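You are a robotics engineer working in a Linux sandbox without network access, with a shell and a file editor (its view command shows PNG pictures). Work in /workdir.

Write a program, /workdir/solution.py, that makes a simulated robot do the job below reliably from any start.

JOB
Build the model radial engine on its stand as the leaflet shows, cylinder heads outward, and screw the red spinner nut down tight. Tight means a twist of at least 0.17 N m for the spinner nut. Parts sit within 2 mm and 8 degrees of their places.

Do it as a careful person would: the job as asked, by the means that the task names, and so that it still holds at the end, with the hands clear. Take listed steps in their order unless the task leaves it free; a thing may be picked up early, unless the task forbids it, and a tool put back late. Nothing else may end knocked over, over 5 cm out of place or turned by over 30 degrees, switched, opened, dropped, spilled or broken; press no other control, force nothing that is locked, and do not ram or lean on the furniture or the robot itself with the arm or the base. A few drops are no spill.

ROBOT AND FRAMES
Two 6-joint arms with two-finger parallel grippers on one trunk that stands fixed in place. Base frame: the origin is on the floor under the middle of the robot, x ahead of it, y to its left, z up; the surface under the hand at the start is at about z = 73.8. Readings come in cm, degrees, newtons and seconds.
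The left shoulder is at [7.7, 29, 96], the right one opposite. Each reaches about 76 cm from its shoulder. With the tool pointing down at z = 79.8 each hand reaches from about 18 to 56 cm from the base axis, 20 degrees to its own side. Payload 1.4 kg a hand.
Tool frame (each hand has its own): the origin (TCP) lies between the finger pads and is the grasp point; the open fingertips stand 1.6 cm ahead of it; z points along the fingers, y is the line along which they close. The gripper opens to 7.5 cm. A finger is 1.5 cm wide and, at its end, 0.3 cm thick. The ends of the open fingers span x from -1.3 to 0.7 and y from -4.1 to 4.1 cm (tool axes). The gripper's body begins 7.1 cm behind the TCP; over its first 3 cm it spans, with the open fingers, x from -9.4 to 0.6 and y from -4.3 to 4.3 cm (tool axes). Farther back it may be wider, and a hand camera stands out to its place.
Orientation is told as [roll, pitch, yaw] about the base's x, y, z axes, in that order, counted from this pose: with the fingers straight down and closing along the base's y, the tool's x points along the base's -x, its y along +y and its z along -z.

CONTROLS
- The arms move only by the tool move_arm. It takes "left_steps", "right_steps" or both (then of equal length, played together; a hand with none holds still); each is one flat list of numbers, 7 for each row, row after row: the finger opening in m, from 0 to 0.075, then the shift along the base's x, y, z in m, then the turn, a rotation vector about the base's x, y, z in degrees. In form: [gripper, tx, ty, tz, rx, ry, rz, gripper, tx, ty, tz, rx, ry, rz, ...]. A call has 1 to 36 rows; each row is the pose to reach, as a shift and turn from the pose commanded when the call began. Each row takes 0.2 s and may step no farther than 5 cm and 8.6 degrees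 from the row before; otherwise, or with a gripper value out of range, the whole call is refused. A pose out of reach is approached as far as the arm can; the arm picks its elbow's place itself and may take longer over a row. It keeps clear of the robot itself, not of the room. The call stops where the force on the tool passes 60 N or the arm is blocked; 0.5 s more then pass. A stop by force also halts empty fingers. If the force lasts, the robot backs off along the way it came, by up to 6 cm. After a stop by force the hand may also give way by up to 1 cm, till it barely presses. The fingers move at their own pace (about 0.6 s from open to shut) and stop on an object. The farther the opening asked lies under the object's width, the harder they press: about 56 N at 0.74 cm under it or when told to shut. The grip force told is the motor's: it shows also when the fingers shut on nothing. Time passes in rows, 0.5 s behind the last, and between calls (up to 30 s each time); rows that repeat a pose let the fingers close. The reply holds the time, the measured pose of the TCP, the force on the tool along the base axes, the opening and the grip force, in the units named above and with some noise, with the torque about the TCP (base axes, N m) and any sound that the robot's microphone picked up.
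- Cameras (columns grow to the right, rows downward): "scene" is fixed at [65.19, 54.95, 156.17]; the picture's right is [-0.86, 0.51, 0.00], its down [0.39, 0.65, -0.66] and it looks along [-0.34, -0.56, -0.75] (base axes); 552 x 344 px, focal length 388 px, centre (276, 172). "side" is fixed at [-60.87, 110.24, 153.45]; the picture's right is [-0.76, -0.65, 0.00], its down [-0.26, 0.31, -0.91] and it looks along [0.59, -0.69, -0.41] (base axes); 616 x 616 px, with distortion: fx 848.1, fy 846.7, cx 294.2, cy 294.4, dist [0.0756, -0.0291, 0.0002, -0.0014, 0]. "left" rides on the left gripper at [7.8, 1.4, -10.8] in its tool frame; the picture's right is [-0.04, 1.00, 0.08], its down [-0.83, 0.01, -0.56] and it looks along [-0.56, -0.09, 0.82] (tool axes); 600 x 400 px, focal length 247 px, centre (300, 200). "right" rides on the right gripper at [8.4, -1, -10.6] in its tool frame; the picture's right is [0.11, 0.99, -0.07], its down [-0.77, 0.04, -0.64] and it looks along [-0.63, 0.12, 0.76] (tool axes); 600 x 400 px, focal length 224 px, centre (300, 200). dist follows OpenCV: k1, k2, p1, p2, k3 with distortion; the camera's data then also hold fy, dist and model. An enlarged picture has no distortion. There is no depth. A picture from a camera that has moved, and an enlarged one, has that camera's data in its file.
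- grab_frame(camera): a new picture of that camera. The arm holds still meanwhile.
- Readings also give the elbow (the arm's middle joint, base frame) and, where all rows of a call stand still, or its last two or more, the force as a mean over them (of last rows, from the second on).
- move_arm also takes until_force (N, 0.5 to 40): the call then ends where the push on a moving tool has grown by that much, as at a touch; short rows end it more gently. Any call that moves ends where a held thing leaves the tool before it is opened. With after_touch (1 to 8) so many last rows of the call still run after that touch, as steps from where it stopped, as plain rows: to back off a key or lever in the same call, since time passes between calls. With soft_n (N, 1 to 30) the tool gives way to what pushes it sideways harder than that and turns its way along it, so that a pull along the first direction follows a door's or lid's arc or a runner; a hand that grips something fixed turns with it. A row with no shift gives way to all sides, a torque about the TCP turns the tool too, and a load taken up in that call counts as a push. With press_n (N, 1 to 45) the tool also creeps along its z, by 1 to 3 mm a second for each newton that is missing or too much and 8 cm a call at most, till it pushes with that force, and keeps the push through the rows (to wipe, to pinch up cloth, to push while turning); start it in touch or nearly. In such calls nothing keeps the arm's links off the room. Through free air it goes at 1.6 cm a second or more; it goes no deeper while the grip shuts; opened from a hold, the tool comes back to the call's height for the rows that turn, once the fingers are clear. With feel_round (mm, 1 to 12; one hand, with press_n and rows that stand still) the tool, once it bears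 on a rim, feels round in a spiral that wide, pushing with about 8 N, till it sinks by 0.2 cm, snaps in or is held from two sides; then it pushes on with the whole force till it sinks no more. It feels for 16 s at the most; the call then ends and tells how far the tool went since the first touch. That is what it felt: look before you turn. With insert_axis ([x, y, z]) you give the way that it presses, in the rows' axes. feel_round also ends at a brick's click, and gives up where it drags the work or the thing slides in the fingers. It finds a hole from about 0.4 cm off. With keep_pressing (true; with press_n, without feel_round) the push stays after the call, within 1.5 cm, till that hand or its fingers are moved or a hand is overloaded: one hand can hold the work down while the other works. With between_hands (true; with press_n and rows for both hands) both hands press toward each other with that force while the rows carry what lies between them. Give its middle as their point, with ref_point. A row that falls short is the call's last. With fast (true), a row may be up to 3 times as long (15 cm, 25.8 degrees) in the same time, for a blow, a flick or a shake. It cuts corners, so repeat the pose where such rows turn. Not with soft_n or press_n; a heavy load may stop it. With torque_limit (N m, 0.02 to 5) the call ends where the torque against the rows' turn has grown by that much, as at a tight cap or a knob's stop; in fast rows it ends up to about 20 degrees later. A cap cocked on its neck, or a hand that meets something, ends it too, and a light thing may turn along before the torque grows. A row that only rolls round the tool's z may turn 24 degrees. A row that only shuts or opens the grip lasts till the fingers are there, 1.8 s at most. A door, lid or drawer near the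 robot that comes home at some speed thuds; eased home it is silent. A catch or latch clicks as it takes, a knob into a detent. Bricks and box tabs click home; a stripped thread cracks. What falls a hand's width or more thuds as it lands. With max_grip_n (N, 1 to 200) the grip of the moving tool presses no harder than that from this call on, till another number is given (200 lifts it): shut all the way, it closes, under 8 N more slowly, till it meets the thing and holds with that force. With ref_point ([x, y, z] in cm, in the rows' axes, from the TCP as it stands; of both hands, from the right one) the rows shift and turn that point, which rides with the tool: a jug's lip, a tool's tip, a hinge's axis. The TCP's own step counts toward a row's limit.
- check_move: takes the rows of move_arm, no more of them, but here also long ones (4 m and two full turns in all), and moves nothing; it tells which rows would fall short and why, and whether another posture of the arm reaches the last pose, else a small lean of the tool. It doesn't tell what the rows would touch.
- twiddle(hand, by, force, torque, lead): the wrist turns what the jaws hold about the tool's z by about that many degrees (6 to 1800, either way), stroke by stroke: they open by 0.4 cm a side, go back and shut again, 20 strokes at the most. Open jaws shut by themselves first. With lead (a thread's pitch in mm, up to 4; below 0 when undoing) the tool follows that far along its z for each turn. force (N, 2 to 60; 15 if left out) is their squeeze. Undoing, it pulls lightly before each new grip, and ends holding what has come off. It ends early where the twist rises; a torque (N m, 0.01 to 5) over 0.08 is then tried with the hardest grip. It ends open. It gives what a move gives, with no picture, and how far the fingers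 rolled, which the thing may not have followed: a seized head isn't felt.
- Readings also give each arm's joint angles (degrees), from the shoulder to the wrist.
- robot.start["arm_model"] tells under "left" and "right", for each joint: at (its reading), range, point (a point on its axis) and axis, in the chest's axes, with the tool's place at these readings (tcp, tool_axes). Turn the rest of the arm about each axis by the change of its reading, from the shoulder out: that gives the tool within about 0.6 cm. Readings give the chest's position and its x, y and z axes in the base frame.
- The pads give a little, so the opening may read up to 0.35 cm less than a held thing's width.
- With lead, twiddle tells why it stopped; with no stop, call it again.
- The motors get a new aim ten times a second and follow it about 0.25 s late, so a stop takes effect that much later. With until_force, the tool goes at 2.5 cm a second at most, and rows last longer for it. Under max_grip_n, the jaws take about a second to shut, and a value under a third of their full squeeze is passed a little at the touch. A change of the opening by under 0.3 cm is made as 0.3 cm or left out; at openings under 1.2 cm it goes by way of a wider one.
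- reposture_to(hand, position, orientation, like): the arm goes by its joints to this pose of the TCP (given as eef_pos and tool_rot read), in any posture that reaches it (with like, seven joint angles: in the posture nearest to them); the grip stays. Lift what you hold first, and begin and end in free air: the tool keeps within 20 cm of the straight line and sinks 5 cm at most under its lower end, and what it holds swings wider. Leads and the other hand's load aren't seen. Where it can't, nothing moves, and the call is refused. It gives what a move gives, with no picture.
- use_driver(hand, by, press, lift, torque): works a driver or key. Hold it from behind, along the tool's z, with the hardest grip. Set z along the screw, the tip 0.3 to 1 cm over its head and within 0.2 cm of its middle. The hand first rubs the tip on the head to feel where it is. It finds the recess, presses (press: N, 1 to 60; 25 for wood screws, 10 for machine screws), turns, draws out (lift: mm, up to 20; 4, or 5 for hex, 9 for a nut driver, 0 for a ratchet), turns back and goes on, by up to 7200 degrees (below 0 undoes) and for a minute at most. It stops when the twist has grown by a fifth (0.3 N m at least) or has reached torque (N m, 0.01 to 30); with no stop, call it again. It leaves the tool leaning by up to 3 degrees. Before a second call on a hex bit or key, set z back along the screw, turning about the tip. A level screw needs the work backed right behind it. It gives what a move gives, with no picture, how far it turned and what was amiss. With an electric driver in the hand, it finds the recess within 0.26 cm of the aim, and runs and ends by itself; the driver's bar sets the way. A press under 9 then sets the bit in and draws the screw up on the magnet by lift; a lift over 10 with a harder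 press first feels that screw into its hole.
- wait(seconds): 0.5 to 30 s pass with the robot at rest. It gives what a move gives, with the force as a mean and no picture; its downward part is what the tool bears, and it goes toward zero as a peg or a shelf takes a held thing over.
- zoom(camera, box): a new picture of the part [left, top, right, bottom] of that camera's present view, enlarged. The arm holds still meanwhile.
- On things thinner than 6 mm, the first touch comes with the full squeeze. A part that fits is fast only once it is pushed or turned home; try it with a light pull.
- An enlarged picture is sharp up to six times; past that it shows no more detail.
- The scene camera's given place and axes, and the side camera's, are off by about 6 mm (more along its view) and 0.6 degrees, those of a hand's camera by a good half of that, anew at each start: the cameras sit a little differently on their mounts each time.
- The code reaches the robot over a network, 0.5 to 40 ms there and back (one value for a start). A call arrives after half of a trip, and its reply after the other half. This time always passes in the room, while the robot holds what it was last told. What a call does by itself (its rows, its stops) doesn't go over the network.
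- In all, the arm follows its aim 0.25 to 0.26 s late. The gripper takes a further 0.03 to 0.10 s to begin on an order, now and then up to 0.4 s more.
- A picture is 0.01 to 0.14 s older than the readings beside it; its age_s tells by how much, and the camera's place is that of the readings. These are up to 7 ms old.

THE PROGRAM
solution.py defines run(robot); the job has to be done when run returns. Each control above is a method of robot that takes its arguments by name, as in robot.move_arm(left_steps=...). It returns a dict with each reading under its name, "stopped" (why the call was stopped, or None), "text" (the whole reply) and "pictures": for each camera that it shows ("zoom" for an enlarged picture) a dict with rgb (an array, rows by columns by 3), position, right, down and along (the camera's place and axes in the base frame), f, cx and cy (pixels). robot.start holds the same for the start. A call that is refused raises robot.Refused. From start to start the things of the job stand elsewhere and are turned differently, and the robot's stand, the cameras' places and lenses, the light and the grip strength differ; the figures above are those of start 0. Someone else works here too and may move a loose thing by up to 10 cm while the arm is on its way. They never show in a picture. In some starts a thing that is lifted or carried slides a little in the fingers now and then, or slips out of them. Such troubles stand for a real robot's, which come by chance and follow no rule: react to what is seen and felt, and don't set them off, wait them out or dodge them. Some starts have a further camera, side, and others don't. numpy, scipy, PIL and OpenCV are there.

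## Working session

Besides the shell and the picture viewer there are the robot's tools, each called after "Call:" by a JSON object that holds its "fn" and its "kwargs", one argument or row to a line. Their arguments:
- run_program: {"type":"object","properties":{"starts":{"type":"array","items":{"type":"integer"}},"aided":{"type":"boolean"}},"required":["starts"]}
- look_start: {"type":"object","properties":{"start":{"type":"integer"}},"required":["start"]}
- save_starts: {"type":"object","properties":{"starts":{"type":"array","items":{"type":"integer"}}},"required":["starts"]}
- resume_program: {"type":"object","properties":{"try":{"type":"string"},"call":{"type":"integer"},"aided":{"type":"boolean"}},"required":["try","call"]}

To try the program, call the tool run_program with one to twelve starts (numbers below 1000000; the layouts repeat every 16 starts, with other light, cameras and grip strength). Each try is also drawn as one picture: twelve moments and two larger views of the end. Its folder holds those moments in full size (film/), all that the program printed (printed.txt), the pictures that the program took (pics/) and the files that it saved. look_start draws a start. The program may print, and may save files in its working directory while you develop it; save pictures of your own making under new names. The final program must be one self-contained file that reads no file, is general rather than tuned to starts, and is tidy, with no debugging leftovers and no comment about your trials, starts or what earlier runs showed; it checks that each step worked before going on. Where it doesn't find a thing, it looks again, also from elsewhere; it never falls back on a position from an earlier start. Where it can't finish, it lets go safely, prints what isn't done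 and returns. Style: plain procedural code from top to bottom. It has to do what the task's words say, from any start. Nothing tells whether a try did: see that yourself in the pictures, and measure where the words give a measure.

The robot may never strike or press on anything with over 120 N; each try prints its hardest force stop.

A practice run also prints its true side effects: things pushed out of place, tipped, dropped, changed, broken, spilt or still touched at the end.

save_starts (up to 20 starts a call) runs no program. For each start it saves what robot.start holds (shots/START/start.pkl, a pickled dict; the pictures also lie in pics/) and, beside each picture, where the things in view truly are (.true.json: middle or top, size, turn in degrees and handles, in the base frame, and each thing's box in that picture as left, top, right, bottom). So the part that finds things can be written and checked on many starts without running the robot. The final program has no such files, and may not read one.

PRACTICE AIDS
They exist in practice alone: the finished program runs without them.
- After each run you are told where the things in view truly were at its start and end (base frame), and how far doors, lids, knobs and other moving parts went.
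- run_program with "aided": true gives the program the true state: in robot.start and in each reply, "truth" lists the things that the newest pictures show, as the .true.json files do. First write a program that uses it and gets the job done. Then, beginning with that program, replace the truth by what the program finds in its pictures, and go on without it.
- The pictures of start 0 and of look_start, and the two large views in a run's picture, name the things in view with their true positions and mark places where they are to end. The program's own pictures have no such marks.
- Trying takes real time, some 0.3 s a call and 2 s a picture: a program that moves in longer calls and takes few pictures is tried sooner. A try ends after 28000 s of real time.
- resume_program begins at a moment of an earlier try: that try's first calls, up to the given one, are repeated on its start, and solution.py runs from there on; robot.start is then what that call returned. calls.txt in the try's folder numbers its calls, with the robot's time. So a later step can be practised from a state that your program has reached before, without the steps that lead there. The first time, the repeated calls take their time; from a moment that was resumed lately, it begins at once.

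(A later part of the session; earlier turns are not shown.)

```bash
cd /workdir && wc -l src/*.py && cat src/a_head.py src/b_shape.py src/c_models.py
```

```text
   134 src/a_head.py
   120 src/b_shape.py
   138 src/c_models.py
   193 src/d_vision.py
   200 src/f_motion.py
   133 src/g_looking.py
   274 src/h_finding.py
   107 src/i_survey.py
   219 src/j_planning.py
   291 src/k_handling.py
    76 src/l_nut.py
    64 src/z_run.py
  1949 total
"""Builds the model radial engine on its stand. Lengths are in cm, angles in degrees, poses are 4 x 4 matrices."""
from itertools import product
from types import SimpleNamespace as Record

import cv2
import numpy as np
from scipy import ndimage
from scipy.optimize import least_squares
from scipy.sparse.csgraph import dijkstra
from scipy.spatial import ConvexHull
from scipy.spatial.distance import cdist
from scipy.spatial.transform import Rotation


# ---------------------------------------------------------------- geometry

def unit(v):
    v = np.asarray(v, float)
    return v / np.maximum(np.linalg.norm(v, axis=-1, keepdims=True), 1e-12)


def shift(*xyz):
    pose = np.eye(4)
    pose[:3, 3] = np.ravel(xyz)
    return pose


def spin(axis, angle):
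    """Turn about the x (0), y (1) or z (2) axis; an array of angles gives an array of poses."""
    angle = np.radians(angle)
    i, j = (axis + 1) % 3, (axis + 2) % 3
    pose = np.tile(np.eye(4), np.shape(angle) + (1, 1))
    pose[..., i, i] = pose[..., j, j] = np.cos(angle)
    pose[..., j, i] = np.sin(angle)
    pose[..., i, j] = -np.sin(angle)
    return pose


def inverse(pose):
    return np.linalg.inv(pose)


def carry(pose, points):
    return np.asarray(points) @ pose[:3, :3].T + pose[:3, 3]


def nudged(pose, step):
    """The pose shifted by step[:3] and turned about its own origin by the rotation vector step[3:]."""
    out = pose.copy()
    out[:3, :3] = cv2.Rodrigues(np.radians(np.asarray(step[3:], float)))[0] @ pose[:3, :3]
    out[:3, 3] += step[:3]
    return out


def offset(start, end):
    """The step that nudges start onto end."""
    turn = Rotation.from_matrix(end[..., :3, :3] @ start[..., :3, :3].swapaxes(-1, -2)).as_rotvec(degrees=True)
    return np.concatenate([end[..., :3, 3] - start[..., :3, 3], turn], -1)


def length(v):
    return np.linalg.norm(v, axis=-1)


def angle_between(a, b):
    return np.degrees(np.arccos(np.clip(np.sum(unit(a) * unit(b), axis=-1), -1, 1)))


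def lean(pose):
    return angle_between(pose[..., :3, 2], (0, 0, 1))


def heading(pose):
    return np.degrees(np.arctan2(pose[1, 0], pose[0, 0]))


def upright(pose):
    return shift(pose[:3, 3]) @ spin(2, heading(pose))


def raised(pose, step):
    out = pose.copy()
    out[..., :3, 3] += step
    return out


def close_to(one, other, distance, angle):
    return length(offset(one, other) / np.repeat((distance, angle), 3)) < 1


# ---------------------------------------------------------------- the arms' kinematics

SIDE = {"left": 1, "right": -1}
OTHER = {"left": "right", "right": "left"}
SHOULDER = {"left": np.array([6, 30, 96.0]), "right": np.array([6, -30, 96.0])}
SHOULDER_OUT, UPPER_ARM, FOREARM, FOREARM_BEND, WRIST = 2.0, 26.4, 25.224, 13.76, 7.4
WRIST_TO_TCP = np.array([4.4, 0, 16.63])
JOINT_LOW = np.array([-148, -88, 14, -88, 2, -118.0])
JOINT_HIGH = np.array([173, 118, 175, 88, 178, 118.0])
POINT_DOWN = np.diag([-1.0, 1, -1, 1])


def links(hand, q):
    """Poses of shoulder, elbow, wrist, wrist's end and tool at the joint angles q."""
    q, side = np.asarray(q, float), SIDE[hand]
    shoulder = shift(SHOULDER[hand]) @ spin(2, -side * q[..., 0]) @ shift(SHOULDER_OUT, 0, 0) @ spin(1, q[..., 1])
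    elbow = shoulder @ shift(0, 0, UPPER_ARM) @ spin(1, q[..., 2] - FOREARM_BEND)
    wrist = elbow @ shift(0, 0, FOREARM) @ spin(1, q[..., 3] + FOREARM_BEND)
    end = wrist @ shift(0, 0, WRIST) @ spin(0, side * (90 - q[..., 4]))
    return shoulder, elbow, wrist, end, end @ spin(2, -side * q[..., 5]) @ shift(WRIST_TO_TCP)


def tool_at(hand, q):
    return links(hand, q)[-1]


def joints_for(arm, pose):
    """Joint angles for tool poses, and how many degrees they keep from their limits (below 0: out of reach)."""
    side, axes = SIDE[arm.hand], pose[..., :3, :3]
    end = pose[..., :3, 3] - axes @ WRIST_TO_TCP - SHOULDER[arm.hand]
    swing = np.degrees(np.arctan2(end[..., 1], end[..., 0]))
    local = spin(2, -swing)[..., :3, :3] @ axes
    pitch = np.arctan2(local[..., 0, 2], local[..., 2, 2]) % (2 * np.pi)
    out = length(end[..., :2]) - SHOULDER_OUT - WRIST * np.sin(pitch)
    up = end[..., 2] - WRIST * np.cos(pitch)
    stretch = (out ** 2 + up ** 2 - UPPER_ARM ** 2 - FOREARM ** 2) / (2 * UPPER_ARM * FOREARM)
    bend = np.arccos(np.clip(stretch, -1, 1))
    rise = np.degrees(np.arctan2(out, up) - np.arctan2(FOREARM * np.sin(bend), UPPER_ARM + FOREARM * np.cos(bend)))
    elbow = np.degrees(bend) + FOREARM_BEND
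    q = np.stack([-side * swing, rise, elbow, np.degrees(pitch) - rise - elbow,
                  90 + side * np.degrees(np.arcsin(np.clip(local[..., 1, 2], -1, 1))),
                  -side * np.degrees(np.arctan2(local[..., 1, 0], local[..., 1, 1]))], -1)
    room = np.minimum(q - arm.errors[:6] - JOINT_LOW, JOINT_HIGH + arm.errors[:6] - q).min(-1)
    return q, np.minimum(room, 60 * (1 - stretch))


# ---------------------------------------------------------------- shapes: edges to look for, solids that hide and block

def solid(points):
    """The convex hull of the points."""
    points = np.reshape(points, (-1, 3))
    hull = ConvexHull(points)
    middle = (points.min(0) + points.max(0)) / 2
    planes = hull.equations[np.unique(hull.equations.round(3), axis=0, return_index=True)[1]]
    return Record(planes=planes, corners=points[hull.vertices], middle=middle, radius=length(points - middle).max())


def loft(rings, filled=True, drawn=True):
    """A surface through rings of points. Its edge samples hold place, direction, both face normals and length."""
    rings = np.asarray(rings, float)
    ahead = np.roll(rings, -1, 1)
    faces = unit(np.cross(ahead[1:] - rings[:-1], rings[1:] - ahead[:-1]))
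    edges = np.vstack([np.dstack([rings[:-1], rings[1:], faces, np.roll(faces, 1, 1)]).reshape(-1, 12),
                       np.dstack([rings[1:-1], ahead[1:-1], faces[:-1], faces[1:]]).reshape(-1, 12)])
    span = edges[:, 3:6] - edges[:, :3]
    counts = np.ceil(length(span) / 0.0913).astype(int) * drawn
    index = np.repeat(np.arange(len(edges)), counts)
    along = (np.arange(len(index)) - (np.cumsum(counts) - counts)[index] + 0.5) / counts[index]
    samples = np.c_[edges[index, :3] + along[:, None] * span[index], unit(span[index]), edges[index, 6:],
                    length(span[index]) / counts[index]]
    return Record(edges=samples, solids=[solid(rings)] if filled else [])


def lathe(profile, pose=np.eye(4), sides=48, **options):
    """A turned surface; the profile lists (radius, height), from below outward and up."""
    angle = np.arange(sides) * 2 * np.pi / sides
    return loft([carry(pose, np.c_[r * np.cos(angle), r * np.sin(angle), np.full(sides, z)]) for r, z in profile],
                **options)


def slab(sections, pose=np.eye(4), **options):
    """A body of rectangular sections (x0, x1, y0, y1, z), from below upward."""
    rings = [[(x0, y0, z), (x1, y0, z), (x1, y1, z), (x0, y1, z)] for x0, x1, y0, y1, z in sections]
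    rings = [[np.mean(rings[0], 0)] * 4] + rings + [[np.mean(rings[-1], 0)] * 4]
    return loft(carry(pose, rings), **options)


def box(x0, x1, y0, y1, z0, z1, pose=np.eye(4), **options):
    return slab([(x0, x1, y0, y1, z0), (x0, x1, y0, y1, z1)], pose, **options)


def rod(start, end, radius, **options):
    span = np.subtract(end, start)
    pose = shift(start) @ spin(2, np.degrees(np.arctan2(span[1], span[0]))) @ spin(1, angle_between(span, (0, 0, 1)))
    return lathe([(0, 0), (radius, 0), (radius, length(span)), (0, length(span))], pose, 16, **options)


def joined(*pieces):
    edges = np.vstack([piece.edges for piece in pieces])
    solids = [one for piece in pieces for one in piece.solids]
    corners = np.vstack([one.corners for one in solids])
    return Record(edges=edges, sharp=angle_between(edges[:, 6:9], edges[:, 9:12]) > 33, solids=solids,
                  middles=np.array([one.middle for one in solids]), radii=np.array([one.radius for one in solids]),
                  hull=solid(corners))


def scaled(shape, factor):
    solids = [Record(planes=one.planes * (1, 1, 1, factor), corners=one.corners * factor, middle=one.middle * factor,
                     radius=one.radius * factor) for one in shape.solids]
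    return joined(Record(edges=shape.edges * np.r_[[factor] * 3, np.ones(9), factor], solids=solids))


def moved(shape, pose):
    edges = np.c_[carry(pose, shape.edges[:, :3]), (shape.edges[:, 3:12].reshape(-1, 3) @ pose[:3, :3].T).reshape(-1, 9),
                  shape.edges[:, 12]]
    return Record(edges=edges, solids=[solid(carry(pose, one.corners)) for one in shape.solids])


def skin(shape, spacing):
    """Points spread over the surface of a shape's solids."""
    points = [one.corners for one in shape.solids]
    for one in shape.solids:
        for triangle in one.corners[ConvexHull(one.corners).simplices]:
            n = int(2 * np.ptp(triangle, axis=0).max() / spacing) + 1
            points.append(np.array([(i, j, n - i - j) for i in range(n + 1) for j in range(n + 1 - i)]) @ triangle / n)
    points = np.vstack(points)
    return points[np.unique((points / spacing).round(), axis=0, return_index=True)[1]]


def distances(points, bodies, reach):
    """How far each point is from the bodies, given as (shape, pose): reach at the most, below 0 inside."""
    nearest = np.full(len(points), float(reach))
    for shape, pose in bodies:
        apart = points - carry(pose, shape.hull.middle)
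        index = np.flatnonzero(np.einsum("ij,ij->i", apart, apart) < (shape.hull.radius + reach) ** 2)
        if len(index):
            local = (points[index] - pose[:3, 3]) @ pose[:3, :3]
            close = cdist(shape.middles, local) < shape.radii[:, None] + reach
            for k in np.flatnonzero(close.any(1)):
                planes, which = shape.solids[k].planes, index[close[k]]
                nearest[which] = np.minimum(nearest[which], (planes[:, :3] @ local[close[k]].T + planes[:, 3:]).max(0))
    return nearest


def hidden(points, eye, bodies):
    """Which points the bodies hide from the eye."""
    covered = np.zeros(len(points), bool)
    for shape, pose in bodies:
        back = inverse(pose)
        origin = carry(back, eye)
        rays = carry(back, points) - origin
        far = length(rays)
        middles = shape.middles - origin
        nearest = np.clip(middles @ rays.T / far, 0, far)
        passing = (middles ** 2).sum(1)[:, None] - nearest * (2 * middles @ rays.T / far - nearest)
        close = passing < shape.radii[:, None] ** 2
        for k in np.flatnonzero(close.any(1)):
            which = np.flatnonzero(close[k] & ~covered)
            planes = shape.solids[k].planes
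            slope = rays[which] @ planes[:, :3].T + 1e-12
            crossing = -(planes[:, :3] @ origin + planes[:, 3] + 0.012) / slope
            entry = np.where(slope < 0, crossing, 0).max(1, initial=0)
            covered[which] = entry < np.where(slope > 0, crossing, 1).min(1, initial=1)
    return covered


# ---------------------------------------------------------------- the kit and the gripper, at nominal size

PLATE_RADIUS, PLATE_TOP, CASE_TOP, SOCKET_DEPTH, PIN_HEIGHT = 9.7, 3.2, 6.21, 1.2, 0.615
SHAFT_LENGTH, BORE, CYLINDER_OUT, BARREL_HEIGHT = 9.79, 0.525, 7.18, 1.6
PIN_ANGLES = 10 + 40 * np.arange(9)


def stand_shape():
    pin = [(0, 0), (0.234, 0), (0.234, 0.335), (0.199, 0.466), (0.129, 0.568), (0, PIN_HEIGHT)]
    floor = CASE_TOP - SOCKET_DEPTH
    return joined(lathe([(0, 0), (7.74, 0), (7.74, 0.95), (0, 0.95)]),
                  lathe([(0, 2.608), (PLATE_RADIUS, 2.608), (PLATE_RADIUS, 3.144), (0, PLATE_TOP)], sides=96),
                  lathe([(0, PLATE_TOP), (4.221, PLATE_TOP), (4.221, 5.976), (4.039, CASE_TOP), (0, CASE_TOP)], sides=72),
                  lathe([(2.5, CASE_TOP), (2.008, CASE_TOP), (2.008, floor), (0, floor)], spin(2, 45), 4, filled=False),
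                  *[lathe(pin, spin(2, angle) @ shift(out, 0, PLATE_TOP), 16)
                    for angle, out in product(PIN_ANGLES, (5.517, 8.43))])


def crankshaft_shape():
    return joined(box(-1.39, 1.39, -1.39, 1.39, 0, 1.2), lathe([(0, 1.2), (0.497, 1.2), (0.497, 8.6), (0.283, 8.82)]),
                  lathe([(0.283, 8.82), (0.283, 9.69), (0.2, SHAFT_LENGTH), (0, SHAFT_LENGTH)], sides=24))


def rocker_shape(side):
    around = np.radians(np.add.outer([0, 90, 180, 270], [0, 30, 60, 90]).ravel())
    corners = (2.2, 0.7 * side) + np.repeat([(0.3, 0.2), (-0.3, 0.2), (-0.3, -0.2), (0.3, -0.2)], 4, 0)
    levels = [(0.002, 1.906), (0.095, 1.931), (0.165, 2.0), (0.19, 2.096), (0.19, 2.75), (0.165, 2.845),
              (0.095, 2.915), (0.002, 2.94)]
    rings = [np.c_[corners + r * np.c_[np.cos(around), np.sin(around)], np.full(16, z)] for r, z in levels]
    return loft([[rings[0].mean(0)] * 16, *rings, [rings[-1].mean(0)] * 16])


def cylinder_shape(fine):
    """The head points along x."""
    axis = shift(0, 0, BARREL_HEIGHT) @ spin(1, 90)
    profiles = [[(0, -2.7), (1.086, -2.7), (1.086, -2.489), (0, -2.489)],
                [(0, 1.91), (1.08, 1.91), (0.896, 2.304), (0, 2.304)]]
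    if fine:
        fins = [(-2.39 + 0.24 * k, 1.236) for k in range(13)] + [(0.61 + 0.24 * k, 1.388) for k in range(6)]
        profiles += [[(0, x), (r, x), (r, x + 0.1), (0, x + 0.1)] for x, r in fins]
        profiles += [[(0.971, -2.489), (0.971, 0.61)], [(1.113, 0.61), (1.113, 1.91)]]
    else:
        profiles += [[(1.236, -2.39), (1.236, 0.61)], [(0, 0.61), (1.388, 0.61), (1.388, 1.91), (0, 1.91)]]
    return joined(box(-2.397, 1.993, -0.795, 0.795, 0, 0.693), *[lathe(profile, axis, 32) for profile in profiles],
                  *[rod((-2.609, 0.298 * side, 2.86), (1.9, 0.709 * side, 2.933), 0.06) for side in (1, -1)],
                  rocker_shape(1), rocker_shape(-1))


def disc_shape(*rim):
    return joined(lathe([(BORE, 0), (rim[0][0], 0), *rim, (BORE, rim[-1][1]), (BORE, 0)]))


def gear_shape(root, tip, height, teeth):
    angle = np.add.outer(np.arange(teeth), [-0.29, -0.28, 0.28, 0.29]).ravel() * 2 * np.pi / teeth
    rim = np.tile([root, tip, tip, root], teeth)
    rings = [np.c_[r * np.cos(angle), r * np.sin(angle), np.full(len(angle), z)]
             for r, z in ((BORE, 0), (rim, 0), (rim, height), (BORE, height), (BORE, 0))]
    return joined(loft(rings, filled=False), lathe([(root, 0), (root, height)], drawn=False))


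def ring_shape(fine):
    turns = spin(2, np.arange(0, 360, 20))
    stud = [(0, 1.045), (0.188, 1.045), (0.188, 1.288), (0, 1.288)]
    wall = [(3.007, 0), (4, 0), (4, 0.904), (3.859, 1.045), (3.148, 1.045), (3.007, 0.904), (3.007, 0), (4, 0)]
    return joined(lathe(wall, sides=72, filled=False),
                  *[box(3.04, 3.92, -0.62, 0.62, 0, 0.95, turn, drawn=False) for turn in turns],
                  *[lathe(stud, turn @ shift(3.508, 0, 0), 12) for turn in turns if fine])


def propeller_shape():
    around = np.arange(24) * np.pi / 12
    sections = [(1.1, 0.748, 0.45, 24), (2.99, 0.852, 0.35, 22), (5.44, 1.292, 0.15, 14), (8.47, 1.237, 0.1, 11),
                (10.42, 0.863, 0.1, 9), (11.23, 0.307, 0.05, 9), (11.23, 0, 0, 0)]
    rings = [carry(shift(x, 0, 0.7) @ spin(0, twist), np.c_[0 * around, wide * np.cos(around), thick * np.sin(around)])
             for x, wide, thick, twist in sections]
    return joined(disc_shape((1.4, 1.4)), loft(rings), loft(carry(spin(2, 180), rings)))


def nut_shape():
    return joined(lathe([(0, 0), (1.306, 0), (1.306, 0.971), (1.171, 1.65), (0.824, 2.3), (0.06, 2.95), (0, 2.95)]))


def resize_kit(w, scale):
    """Describes the stand and each kind of part, in the leaflet's order, at the given size.

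    period: the turn after which a part looks the same (0: round); tooth: the same for its fine shape;
    rests: turns about its x axis at which it can lie; colour: against a board of (100, 100, 100)."""
    table = [
        ("crankshaft", crankshaft_shape(), None, 90, 0, (0, 97), (65, 69, 76)),
        ("cylinder", cylinder_shape(False), cylinder_shape(True), 360, 0, (0, 75, -75, 105, -105, 180), (19, 20, 21)),
        ("brass gear", disc_shape((2.9, 1.3)), gear_shape(2.815, 2.91, 1.3, 44), 0, 360 / 44, (0,), (52, 43, 19)),
        ("ignition ring", ring_shape(False), ring_shape(True), 0, 20, (0,), (55, 38, 20)),
        ("gear cover", disc_shape((2.7, 0.89), (1.9, 1.4)), None, 0, 0, (0, 180, 90), (57, 67, 77)),
        ("steel gear", disc_shape((1.695, 1.1)), gear_shape(1.606, 1.705, 1.1, 26), 0, 360 / 26, (0, 90), (62, 67, 74)),
        ("nose case", disc_shape((2.0, 0.89), (1.2, 1.4)), None, 0, 0, (0, 180, 90), (31, 45, 61)),
        ("spacer", disc_shape((1.1, 1.1)), None, 0, 0, (0, 90), (19, 20, 21)),
        ("propeller", propeller_shape(), None, 180, 0, (0,), (72, 52, 40)),
        ("spinner nut", nut_shape(), None, 0, 0, (0, 100), (57, 21, 20))]
    w.scale, w.stand_shape, w.kinds = scale, scaled(stand_shape(), scale), {}
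    for name, rough, fine, period, tooth, rests, colour in table:
        shape = scaled(rough, scale)
        w.kinds[name] = Record(name=name, shape=shape, fine=scaled(fine, scale) if fine else shape, period=period,
                               tooth=tooth, rests=[resting(shape, spin(0, angle)) for angle in rests],
                               colour=np.array(colour), skin=skin(shape, 0.7),
                               count=len(PIN_ANGLES) if name == "cylinder" else 1)


def resting(shape, pose, floor=0.0):
    """The pose raised or lowered so that the shape touches the floor."""
    return shift(0, 0, floor - carry(pose, shape.hull.corners)[:, 2].min()) @ pose


def finger_shape():
    """The finger on the tool's +y side, with the gripper shut."""
    sections = [(-6.232, 0.608, 0.34, 2.277, -4.7), (-2.888, 0.619, 0.095, 0.741, -1.045),
                (-0.611, 0.625, 0, 0.296, 1.45), (-0.361, 0.475, 0.02, 0.216, 1.6), (0.175, 0.175, 0.1, 0.1, 1.6)]
    rings = [[(x0, y0, z), (x1, y0, z), (x1, y1, z), (x0, min(y1, 1.04), z)] for x0, x1, y0, y1, z in sections]
    return joined(loft(rings, filled=False), loft(rings[:2], drawn=False), loft(rings[1:], drawn=False),
                  slab([(-9.8, 0.6, 0.3, 2.3, -6.9), (-9.8, 0.6, 0.3, 2.3, -5.2), (-6.2, 0.6, 0.34, 2.27, -4.7)],
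                       drawn=False))


FINGER = finger_shape()
MIRROR = np.diag([1.0, -1, 1, 1])
PALM = joined(box(-9.4, 0.6, -4.3, 4.3, -8.8, -7.1), box(-9.4, -6, -1.7, 1.7, -11.2, -8.8),
              rod((-4.4, 0, -8.8), (-4.4, 0, -20), 3.0))
WRIST_MOTORS = skin(joined(rod((3, 0, 6.5), (-11, 0, 6.5), 3.5), rod((0, -4, 0), (0, 4, 0), 3.8)), 1.6)
HAND_BULK = joined(box(-11, 11, -7, 7, -16, 2), box(-16, 0, -6, 6, -30, -16))
FOREARM_BULK = joined(rod((0, 0, -4), (0, 0, FOREARM + 4), 6))
TRUNK = joined(slab([(-10, front, -44.5, 44.5, z) for front, z in ((15, 77.6), (16.5, 79.2), (16.5, 86.8), (15, 88.4))]),
               rod((0, 0, 86), (0, 0, 160), 8),
               *[rod(shoulder - (0, 0, 10), shoulder + (0, 0, 5), 9) for shoulder in SHOULDER.values()])


def gripper_bodies(tool, gap):
    return [(PALM, tool), (FINGER, tool @ shift(0, gap / 2, 0)), (FINGER, tool @ MIRROR @ shift(0, gap / 2, 0))]
```

```bash
cd /workdir && cat src/d_vision.py
```

```text
# ---------------------------------------------------------------- fitting shapes to pictures

def as_view(picture):
    """A picture with its camera's pose; own lists the bodies of the gripper that it rides on."""
    pose = shift(picture["position"])
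    axes = np.c_[picture["right"], picture["down"], picture["along"]]
    pose[:3, :3] = Rotation.from_matrix(axes).as_matrix()
    return Record(rgb=np.asarray(picture["rgb"], np.uint8), pose=pose, f=picture["f"], own=[],
                  centre=np.array([picture["cx"], picture["cy"]]) - 0.5)


def project(view, points):
    local = (points - view.pose[:3, 3]) @ view.pose[:3, :3]
    return view.centre + view.f * local[..., :2] / np.maximum(local[..., 2:], 0.1)


def sight(view, pixels):
    flat = (np.asarray(pixels, float) - view.centre) / view.f
    return unit(flat @ view.pose[:3, :2].T + view.pose[:3, 2])


def in_frame(view, pixels, border=2):
    return np.all((pixels > border) & (pixels < np.array(view.rgb.shape[1::-1]) - 1 - border), axis=-1)


def cropped(view, point, radius):
    """The part of a view that shows what lies within a radius of a point."""
    right = unit(np.cross(view.pose[:3, 1], point - view.pose[:3, 3]))
    down = np.cross(unit(point - view.pose[:3, 3]), right)
    corners = point + radius * np.array([right + down, right - down, down - right, -right - down])
    full = np.array(view.rgb.shape[1::-1])
    ahead = carry(inverse(view.pose), corners)[:, 2].min() > 1
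    pixels = project(view, corners) if ahead else np.array([(0, 0), full])
    low = np.clip(pixels.min(0) - 8, 0, full - 4).astype(int)
    high = np.clip(pixels.max(0) + 8, low + 4, full).astype(int)
    return Record(rgb=view.rgb[low[1]:high[1], low[0]:high[0]], pose=view.pose, f=view.f, centre=view.centre - low,
                  own=view.own, smoothed={})


def smoothed(view, blur):
    """The picture blurred, with its dark tones spread and its colours stressed."""
    if blur not in view.smoothed:
        tones = np.sqrt(cv2.GaussianBlur(view.rgb.astype(np.float32), (0, 0), blur) + 8) * 20
        mix = np.array([[0.33, 0.34, 0.33], [0.7, -0.7, 0], [0.4, 0.4, -0.8]], np.float32)
        view.smoothed[blur] = cv2.transform(tones, mix)
    return view.smoothed[blur]


def sample(image, pixels):
    pixels = np.asarray(pixels, np.float32)
    return cv2.remap(image, pixels, None, cv2.INTER_LINEAR, borderMode=cv2.BORDER_REPLICATE)


def outline(view, shape, pose, others=(), spacing=3.0):
    """Evenly spread points on the edges that should show: index in the shape, place, direction and weight."""
    edges = shape.edges
    toward = carry(inverse(pose), view.pose[:3, 3]) - edges[:, :3]
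    first = np.einsum("ij,ij->i", toward, edges[:, 6:9]) > 0
    second = np.einsum("ij,ij->i", toward, edges[:, 9:12]) > 0
    index = np.flatnonzero((first != second) | (shape.sharp & first))
    toward = toward[index]
    extent = view.f * edges[index, 12] * length(np.cross(edges[index, 3:6], toward)) / length(toward) ** 2
    weights = np.diff(np.floor(np.cumsum(extent) / spacing), prepend=0)
    index, weights = index[weights > 0], weights[weights > 0]
    points = carry(pose, edges[index, :3])
    keep = in_frame(view, project(view, points))
    keep[keep] = ~hidden(points[keep], view.pose[:3, 3], [(shape, pose), *view.own, *others])
    return index[keep], points[keep], edges[index[keep], 3:6] @ pose[:3, :3].T, weights[keep]


def across(view, points, directions):
    """Pixels of edge points and the edges' normals in the picture."""
    pixels = project(view, points)
    along = unit(project(view, points + 0.01 * directions) - pixels)
    return pixels, along[:, ::-1] * (1, -1)


def edge_peaks(view, pixels, normals, blur, reach):
    """Along each normal: the offsets of the picture's edges that run the same way, and their strengths (0 to 1)."""
    stride = max(0.5, blur / 1.5)
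    steps = np.arange(-np.ceil(reach / stride) - 2, np.ceil(reach / stride) + 3) * stride
    line = pixels[:, None] + steps[:, None] * normals[:, None]
    beside = normals[:, None, ::-1] * (1.0, -1.0) * max(1.0, blur)
    one, two = sample(smoothed(view, blur), line + beside), sample(smoothed(view, blur), line - beside)
    slope = length((one + two)[:, 2:] - (one + two)[:, :-2]) / (4 * stride)
    sideways = length(one - two)[:, 2:-2] / (2 * max(1.0, blur))
    before, here, after = slope[:, :-2], slope[:, 1:-1], slope[:, 2:]
    contrast = here * np.hypot(blur, 0.8) * 2.5
    strength = ((here > before) & (here >= after)) * contrast ** 2 / (contrast ** 2 + 12.0 ** 2)
    strength *= here ** 2 / (here ** 2 + 4 * sideways ** 2 + 1e-9)
    fraction = np.clip((after - before) / np.maximum(2 * (2 * here - before - after), 1e-6), -0.5, 0.5)
    return steps[2:-2] + stride * fraction, strength


def pixel_rates(view, points, pixels, normals):
    """How far each edge point moves along its normal in the picture for a shift along x, y and z."""
    depth = (points - view.pose[:3, 3]) @ view.pose[:3, 2]
    local = np.c_[normals * view.f, -np.sum(normals * (pixels - view.centre), 1)] / depth[:, None]
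    return local @ view.pose[:3, :3].T


def stiffness(shifts, turns, axes=np.eye(3)):
    """Weights of a belief about a pose, from its spreads along and about the given axes."""
    frame = np.kron(np.eye(2), axes[:3, :3])
    return frame @ np.diag(1 / np.r_[np.ones(3) * shifts, np.ones(3) * turns] ** 2) @ frame.T


def fit(views, shape, pose, belief, others=(), slack=0.25, expected=None):
    """Moves a shape from a pose that is off by about slack until its edges lie on those in the views."""
    expected = pose if expected is None else expected
    result = Record(pose=pose, support=0.0, seen=0.0, weights=belief)
    views = [cropped(view, carry(pose, shape.hull.middle), 1.2 * shape.hull.radius + 4 * slack) for view in views]
    scales = [view.f / length(pose[:3, 3] - view.pose[:3, 3]) for view in views]
    rounds = max(1, int(np.ceil(np.log(slack * max(scales) / 0.7) / np.log(1.6)))) + 2
    for stage in range(rounds):
        sets = []
        for view, scale in zip(views, scales):
            spread = max(0.7, slack * scale / 1.6 ** stage)
            blur = 0.7 if spread < 2.5 else 1.5 if spread < 6 else 3.0
            _, points, directions, weights = outline(view, shape, pose, others, 3.0 if spread < 2.5 else 6.0)
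            if len(points) > 5:
                pixels, normals = across(view, points, directions)
                rates = pixel_rates(view, points, pixels, normals)
                rates = np.c_[rates, np.radians(np.cross(points - pose[:3, 3], rates))]
                sets.append((rates, weights, spread, *edge_peaks(view, pixels, normals, blur, 3 * spread + 1)))
        if not sets:
            return Record(pose=pose, support=0.0, seen=0.0, weights=belief)
        step = np.zeros(6)
        for _ in range(5):
            matrix, pull, found, seen = belief.copy(), belief @ offset(pose, expected), 0.0, 0.0
            for rates, weights, spread, places, strength in sets:
                miss = places - (rates @ step)[:, None]
                votes = strength * np.exp(-0.5 * (miss / spread) ** 2)
                total = votes.sum(1) + 1e-9
                trust = weights * total / (total + 0.3) / (4 * spread ** 2)
                matrix += rates.T @ (rates * trust[:, None])
                pull += rates.T @ (trust * (votes * places).sum(1) / total)
                found += weights @ np.sqrt((strength * np.exp(-0.5 * (miss / 1.2) ** 2)).max(1))
                seen += weights.sum()
            step = np.linalg.solve(matrix, pull)
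        pose = nudged(pose, step)
        result = Record(pose=pose, support=found / seen, seen=seen, weights=matrix)
    return result


def best_of(results):
    return max(results, key=lambda result: result.support)


def edge_map(view, middle, half, cell):
    """A small view aimed at a point, cell cm a pixel, with the strength and doubled direction of its edges."""
    view, toward = cropped(view, middle, half), middle - view.pose[:3, 3]
    right = unit(np.cross(view.pose[:3, 1], toward))
    pose = view.pose.copy()
    pose[:3, :3] = np.c_[right, np.cross(unit(toward), right), unit(toward)]
    size = 2 * int(half / cell) + 1
    small = Record(pose=pose, f=length(toward) / cell, centre=np.full(2, size // 2), own=view.own,
                   rgb=np.empty((size, size, 0)))
    grid = np.dstack(np.meshgrid(np.arange(size), np.arange(size)))
    pixels = project(view, pose[:3, 3] + sight(small, grid))
    blur = max(0.7, round(1.4 * length(pixels[size // 2, size // 2] - pixels[size // 2, size // 2 + 1])) / 2)
    image = sample(smoothed(view, blur), pixels)
    dx, dy = cv2.Sobel(image, -1, 1, 0, scale=0.3), cv2.Sobel(image, -1, 0, 1, scale=0.3)
    power = (dx ** 2 + dy ** 2).sum(2)
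    small.valid = ndimage.binary_erosion(in_frame(view, pixels))
    small.strength = power / (power + 12.0 ** 2) * small.valid
    small.direction = np.arctan2(2 * (dx * dy).sum(2), (dx ** 2 - dy ** 2).sum(2))
    return small


def search(view, shape, poses, reach, others=(), cell=0.08):
    """Slides the shape, in each of the poses, across the view; returns (score, pose) pairs, the best first."""
    middle = np.mean([carry(pose, shape.hull.middle) for pose in poses], 0)
    small = edge_map(view, middle, 1.1 * shape.hull.radius + reach + 0.3, cell)
    span = int(reach / cell)
    layers = []
    for k in range(12):
        layer = (small.strength * np.exp(4 * (np.cos(small.direction - k * np.pi / 6) - 1))).astype(np.float32)
        layer = cv2.GaussianBlur(layer, (0, 0), 0.8) - 0.7 * cv2.GaussianBlur(layer, (0, 0), 5)
        layers.append(np.pad(layer, span))
    windows = np.lib.stride_tricks.sliding_window_view(np.array(layers), (2 * span + 1,) * 2, axis=(1, 2))
    results = []
    for pose in poses:
        _, points, directions, weights = outline(small, shape, pose, others, 2.5)
        pixels, normals = across(small, points, directions)
        column, row = pixels.round().astype(int).T
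        layer = np.round(np.arctan2(normals[:, 1], normals[:, 0]) * 12 / np.pi).astype(int) % 12
        scores = np.tensordot(weights.astype(np.float32), windows[layer, row, column], 1) / (weights.sum() + 10)
        down, right = np.subtract(np.unravel_index(scores.argmax(), scores.shape), span)
        results.append((scores.max(), shift(small.pose[:3, :2] @ (right, down) * cell) @ pose))
    return sorted(results, key=lambda result: -result[0])
```

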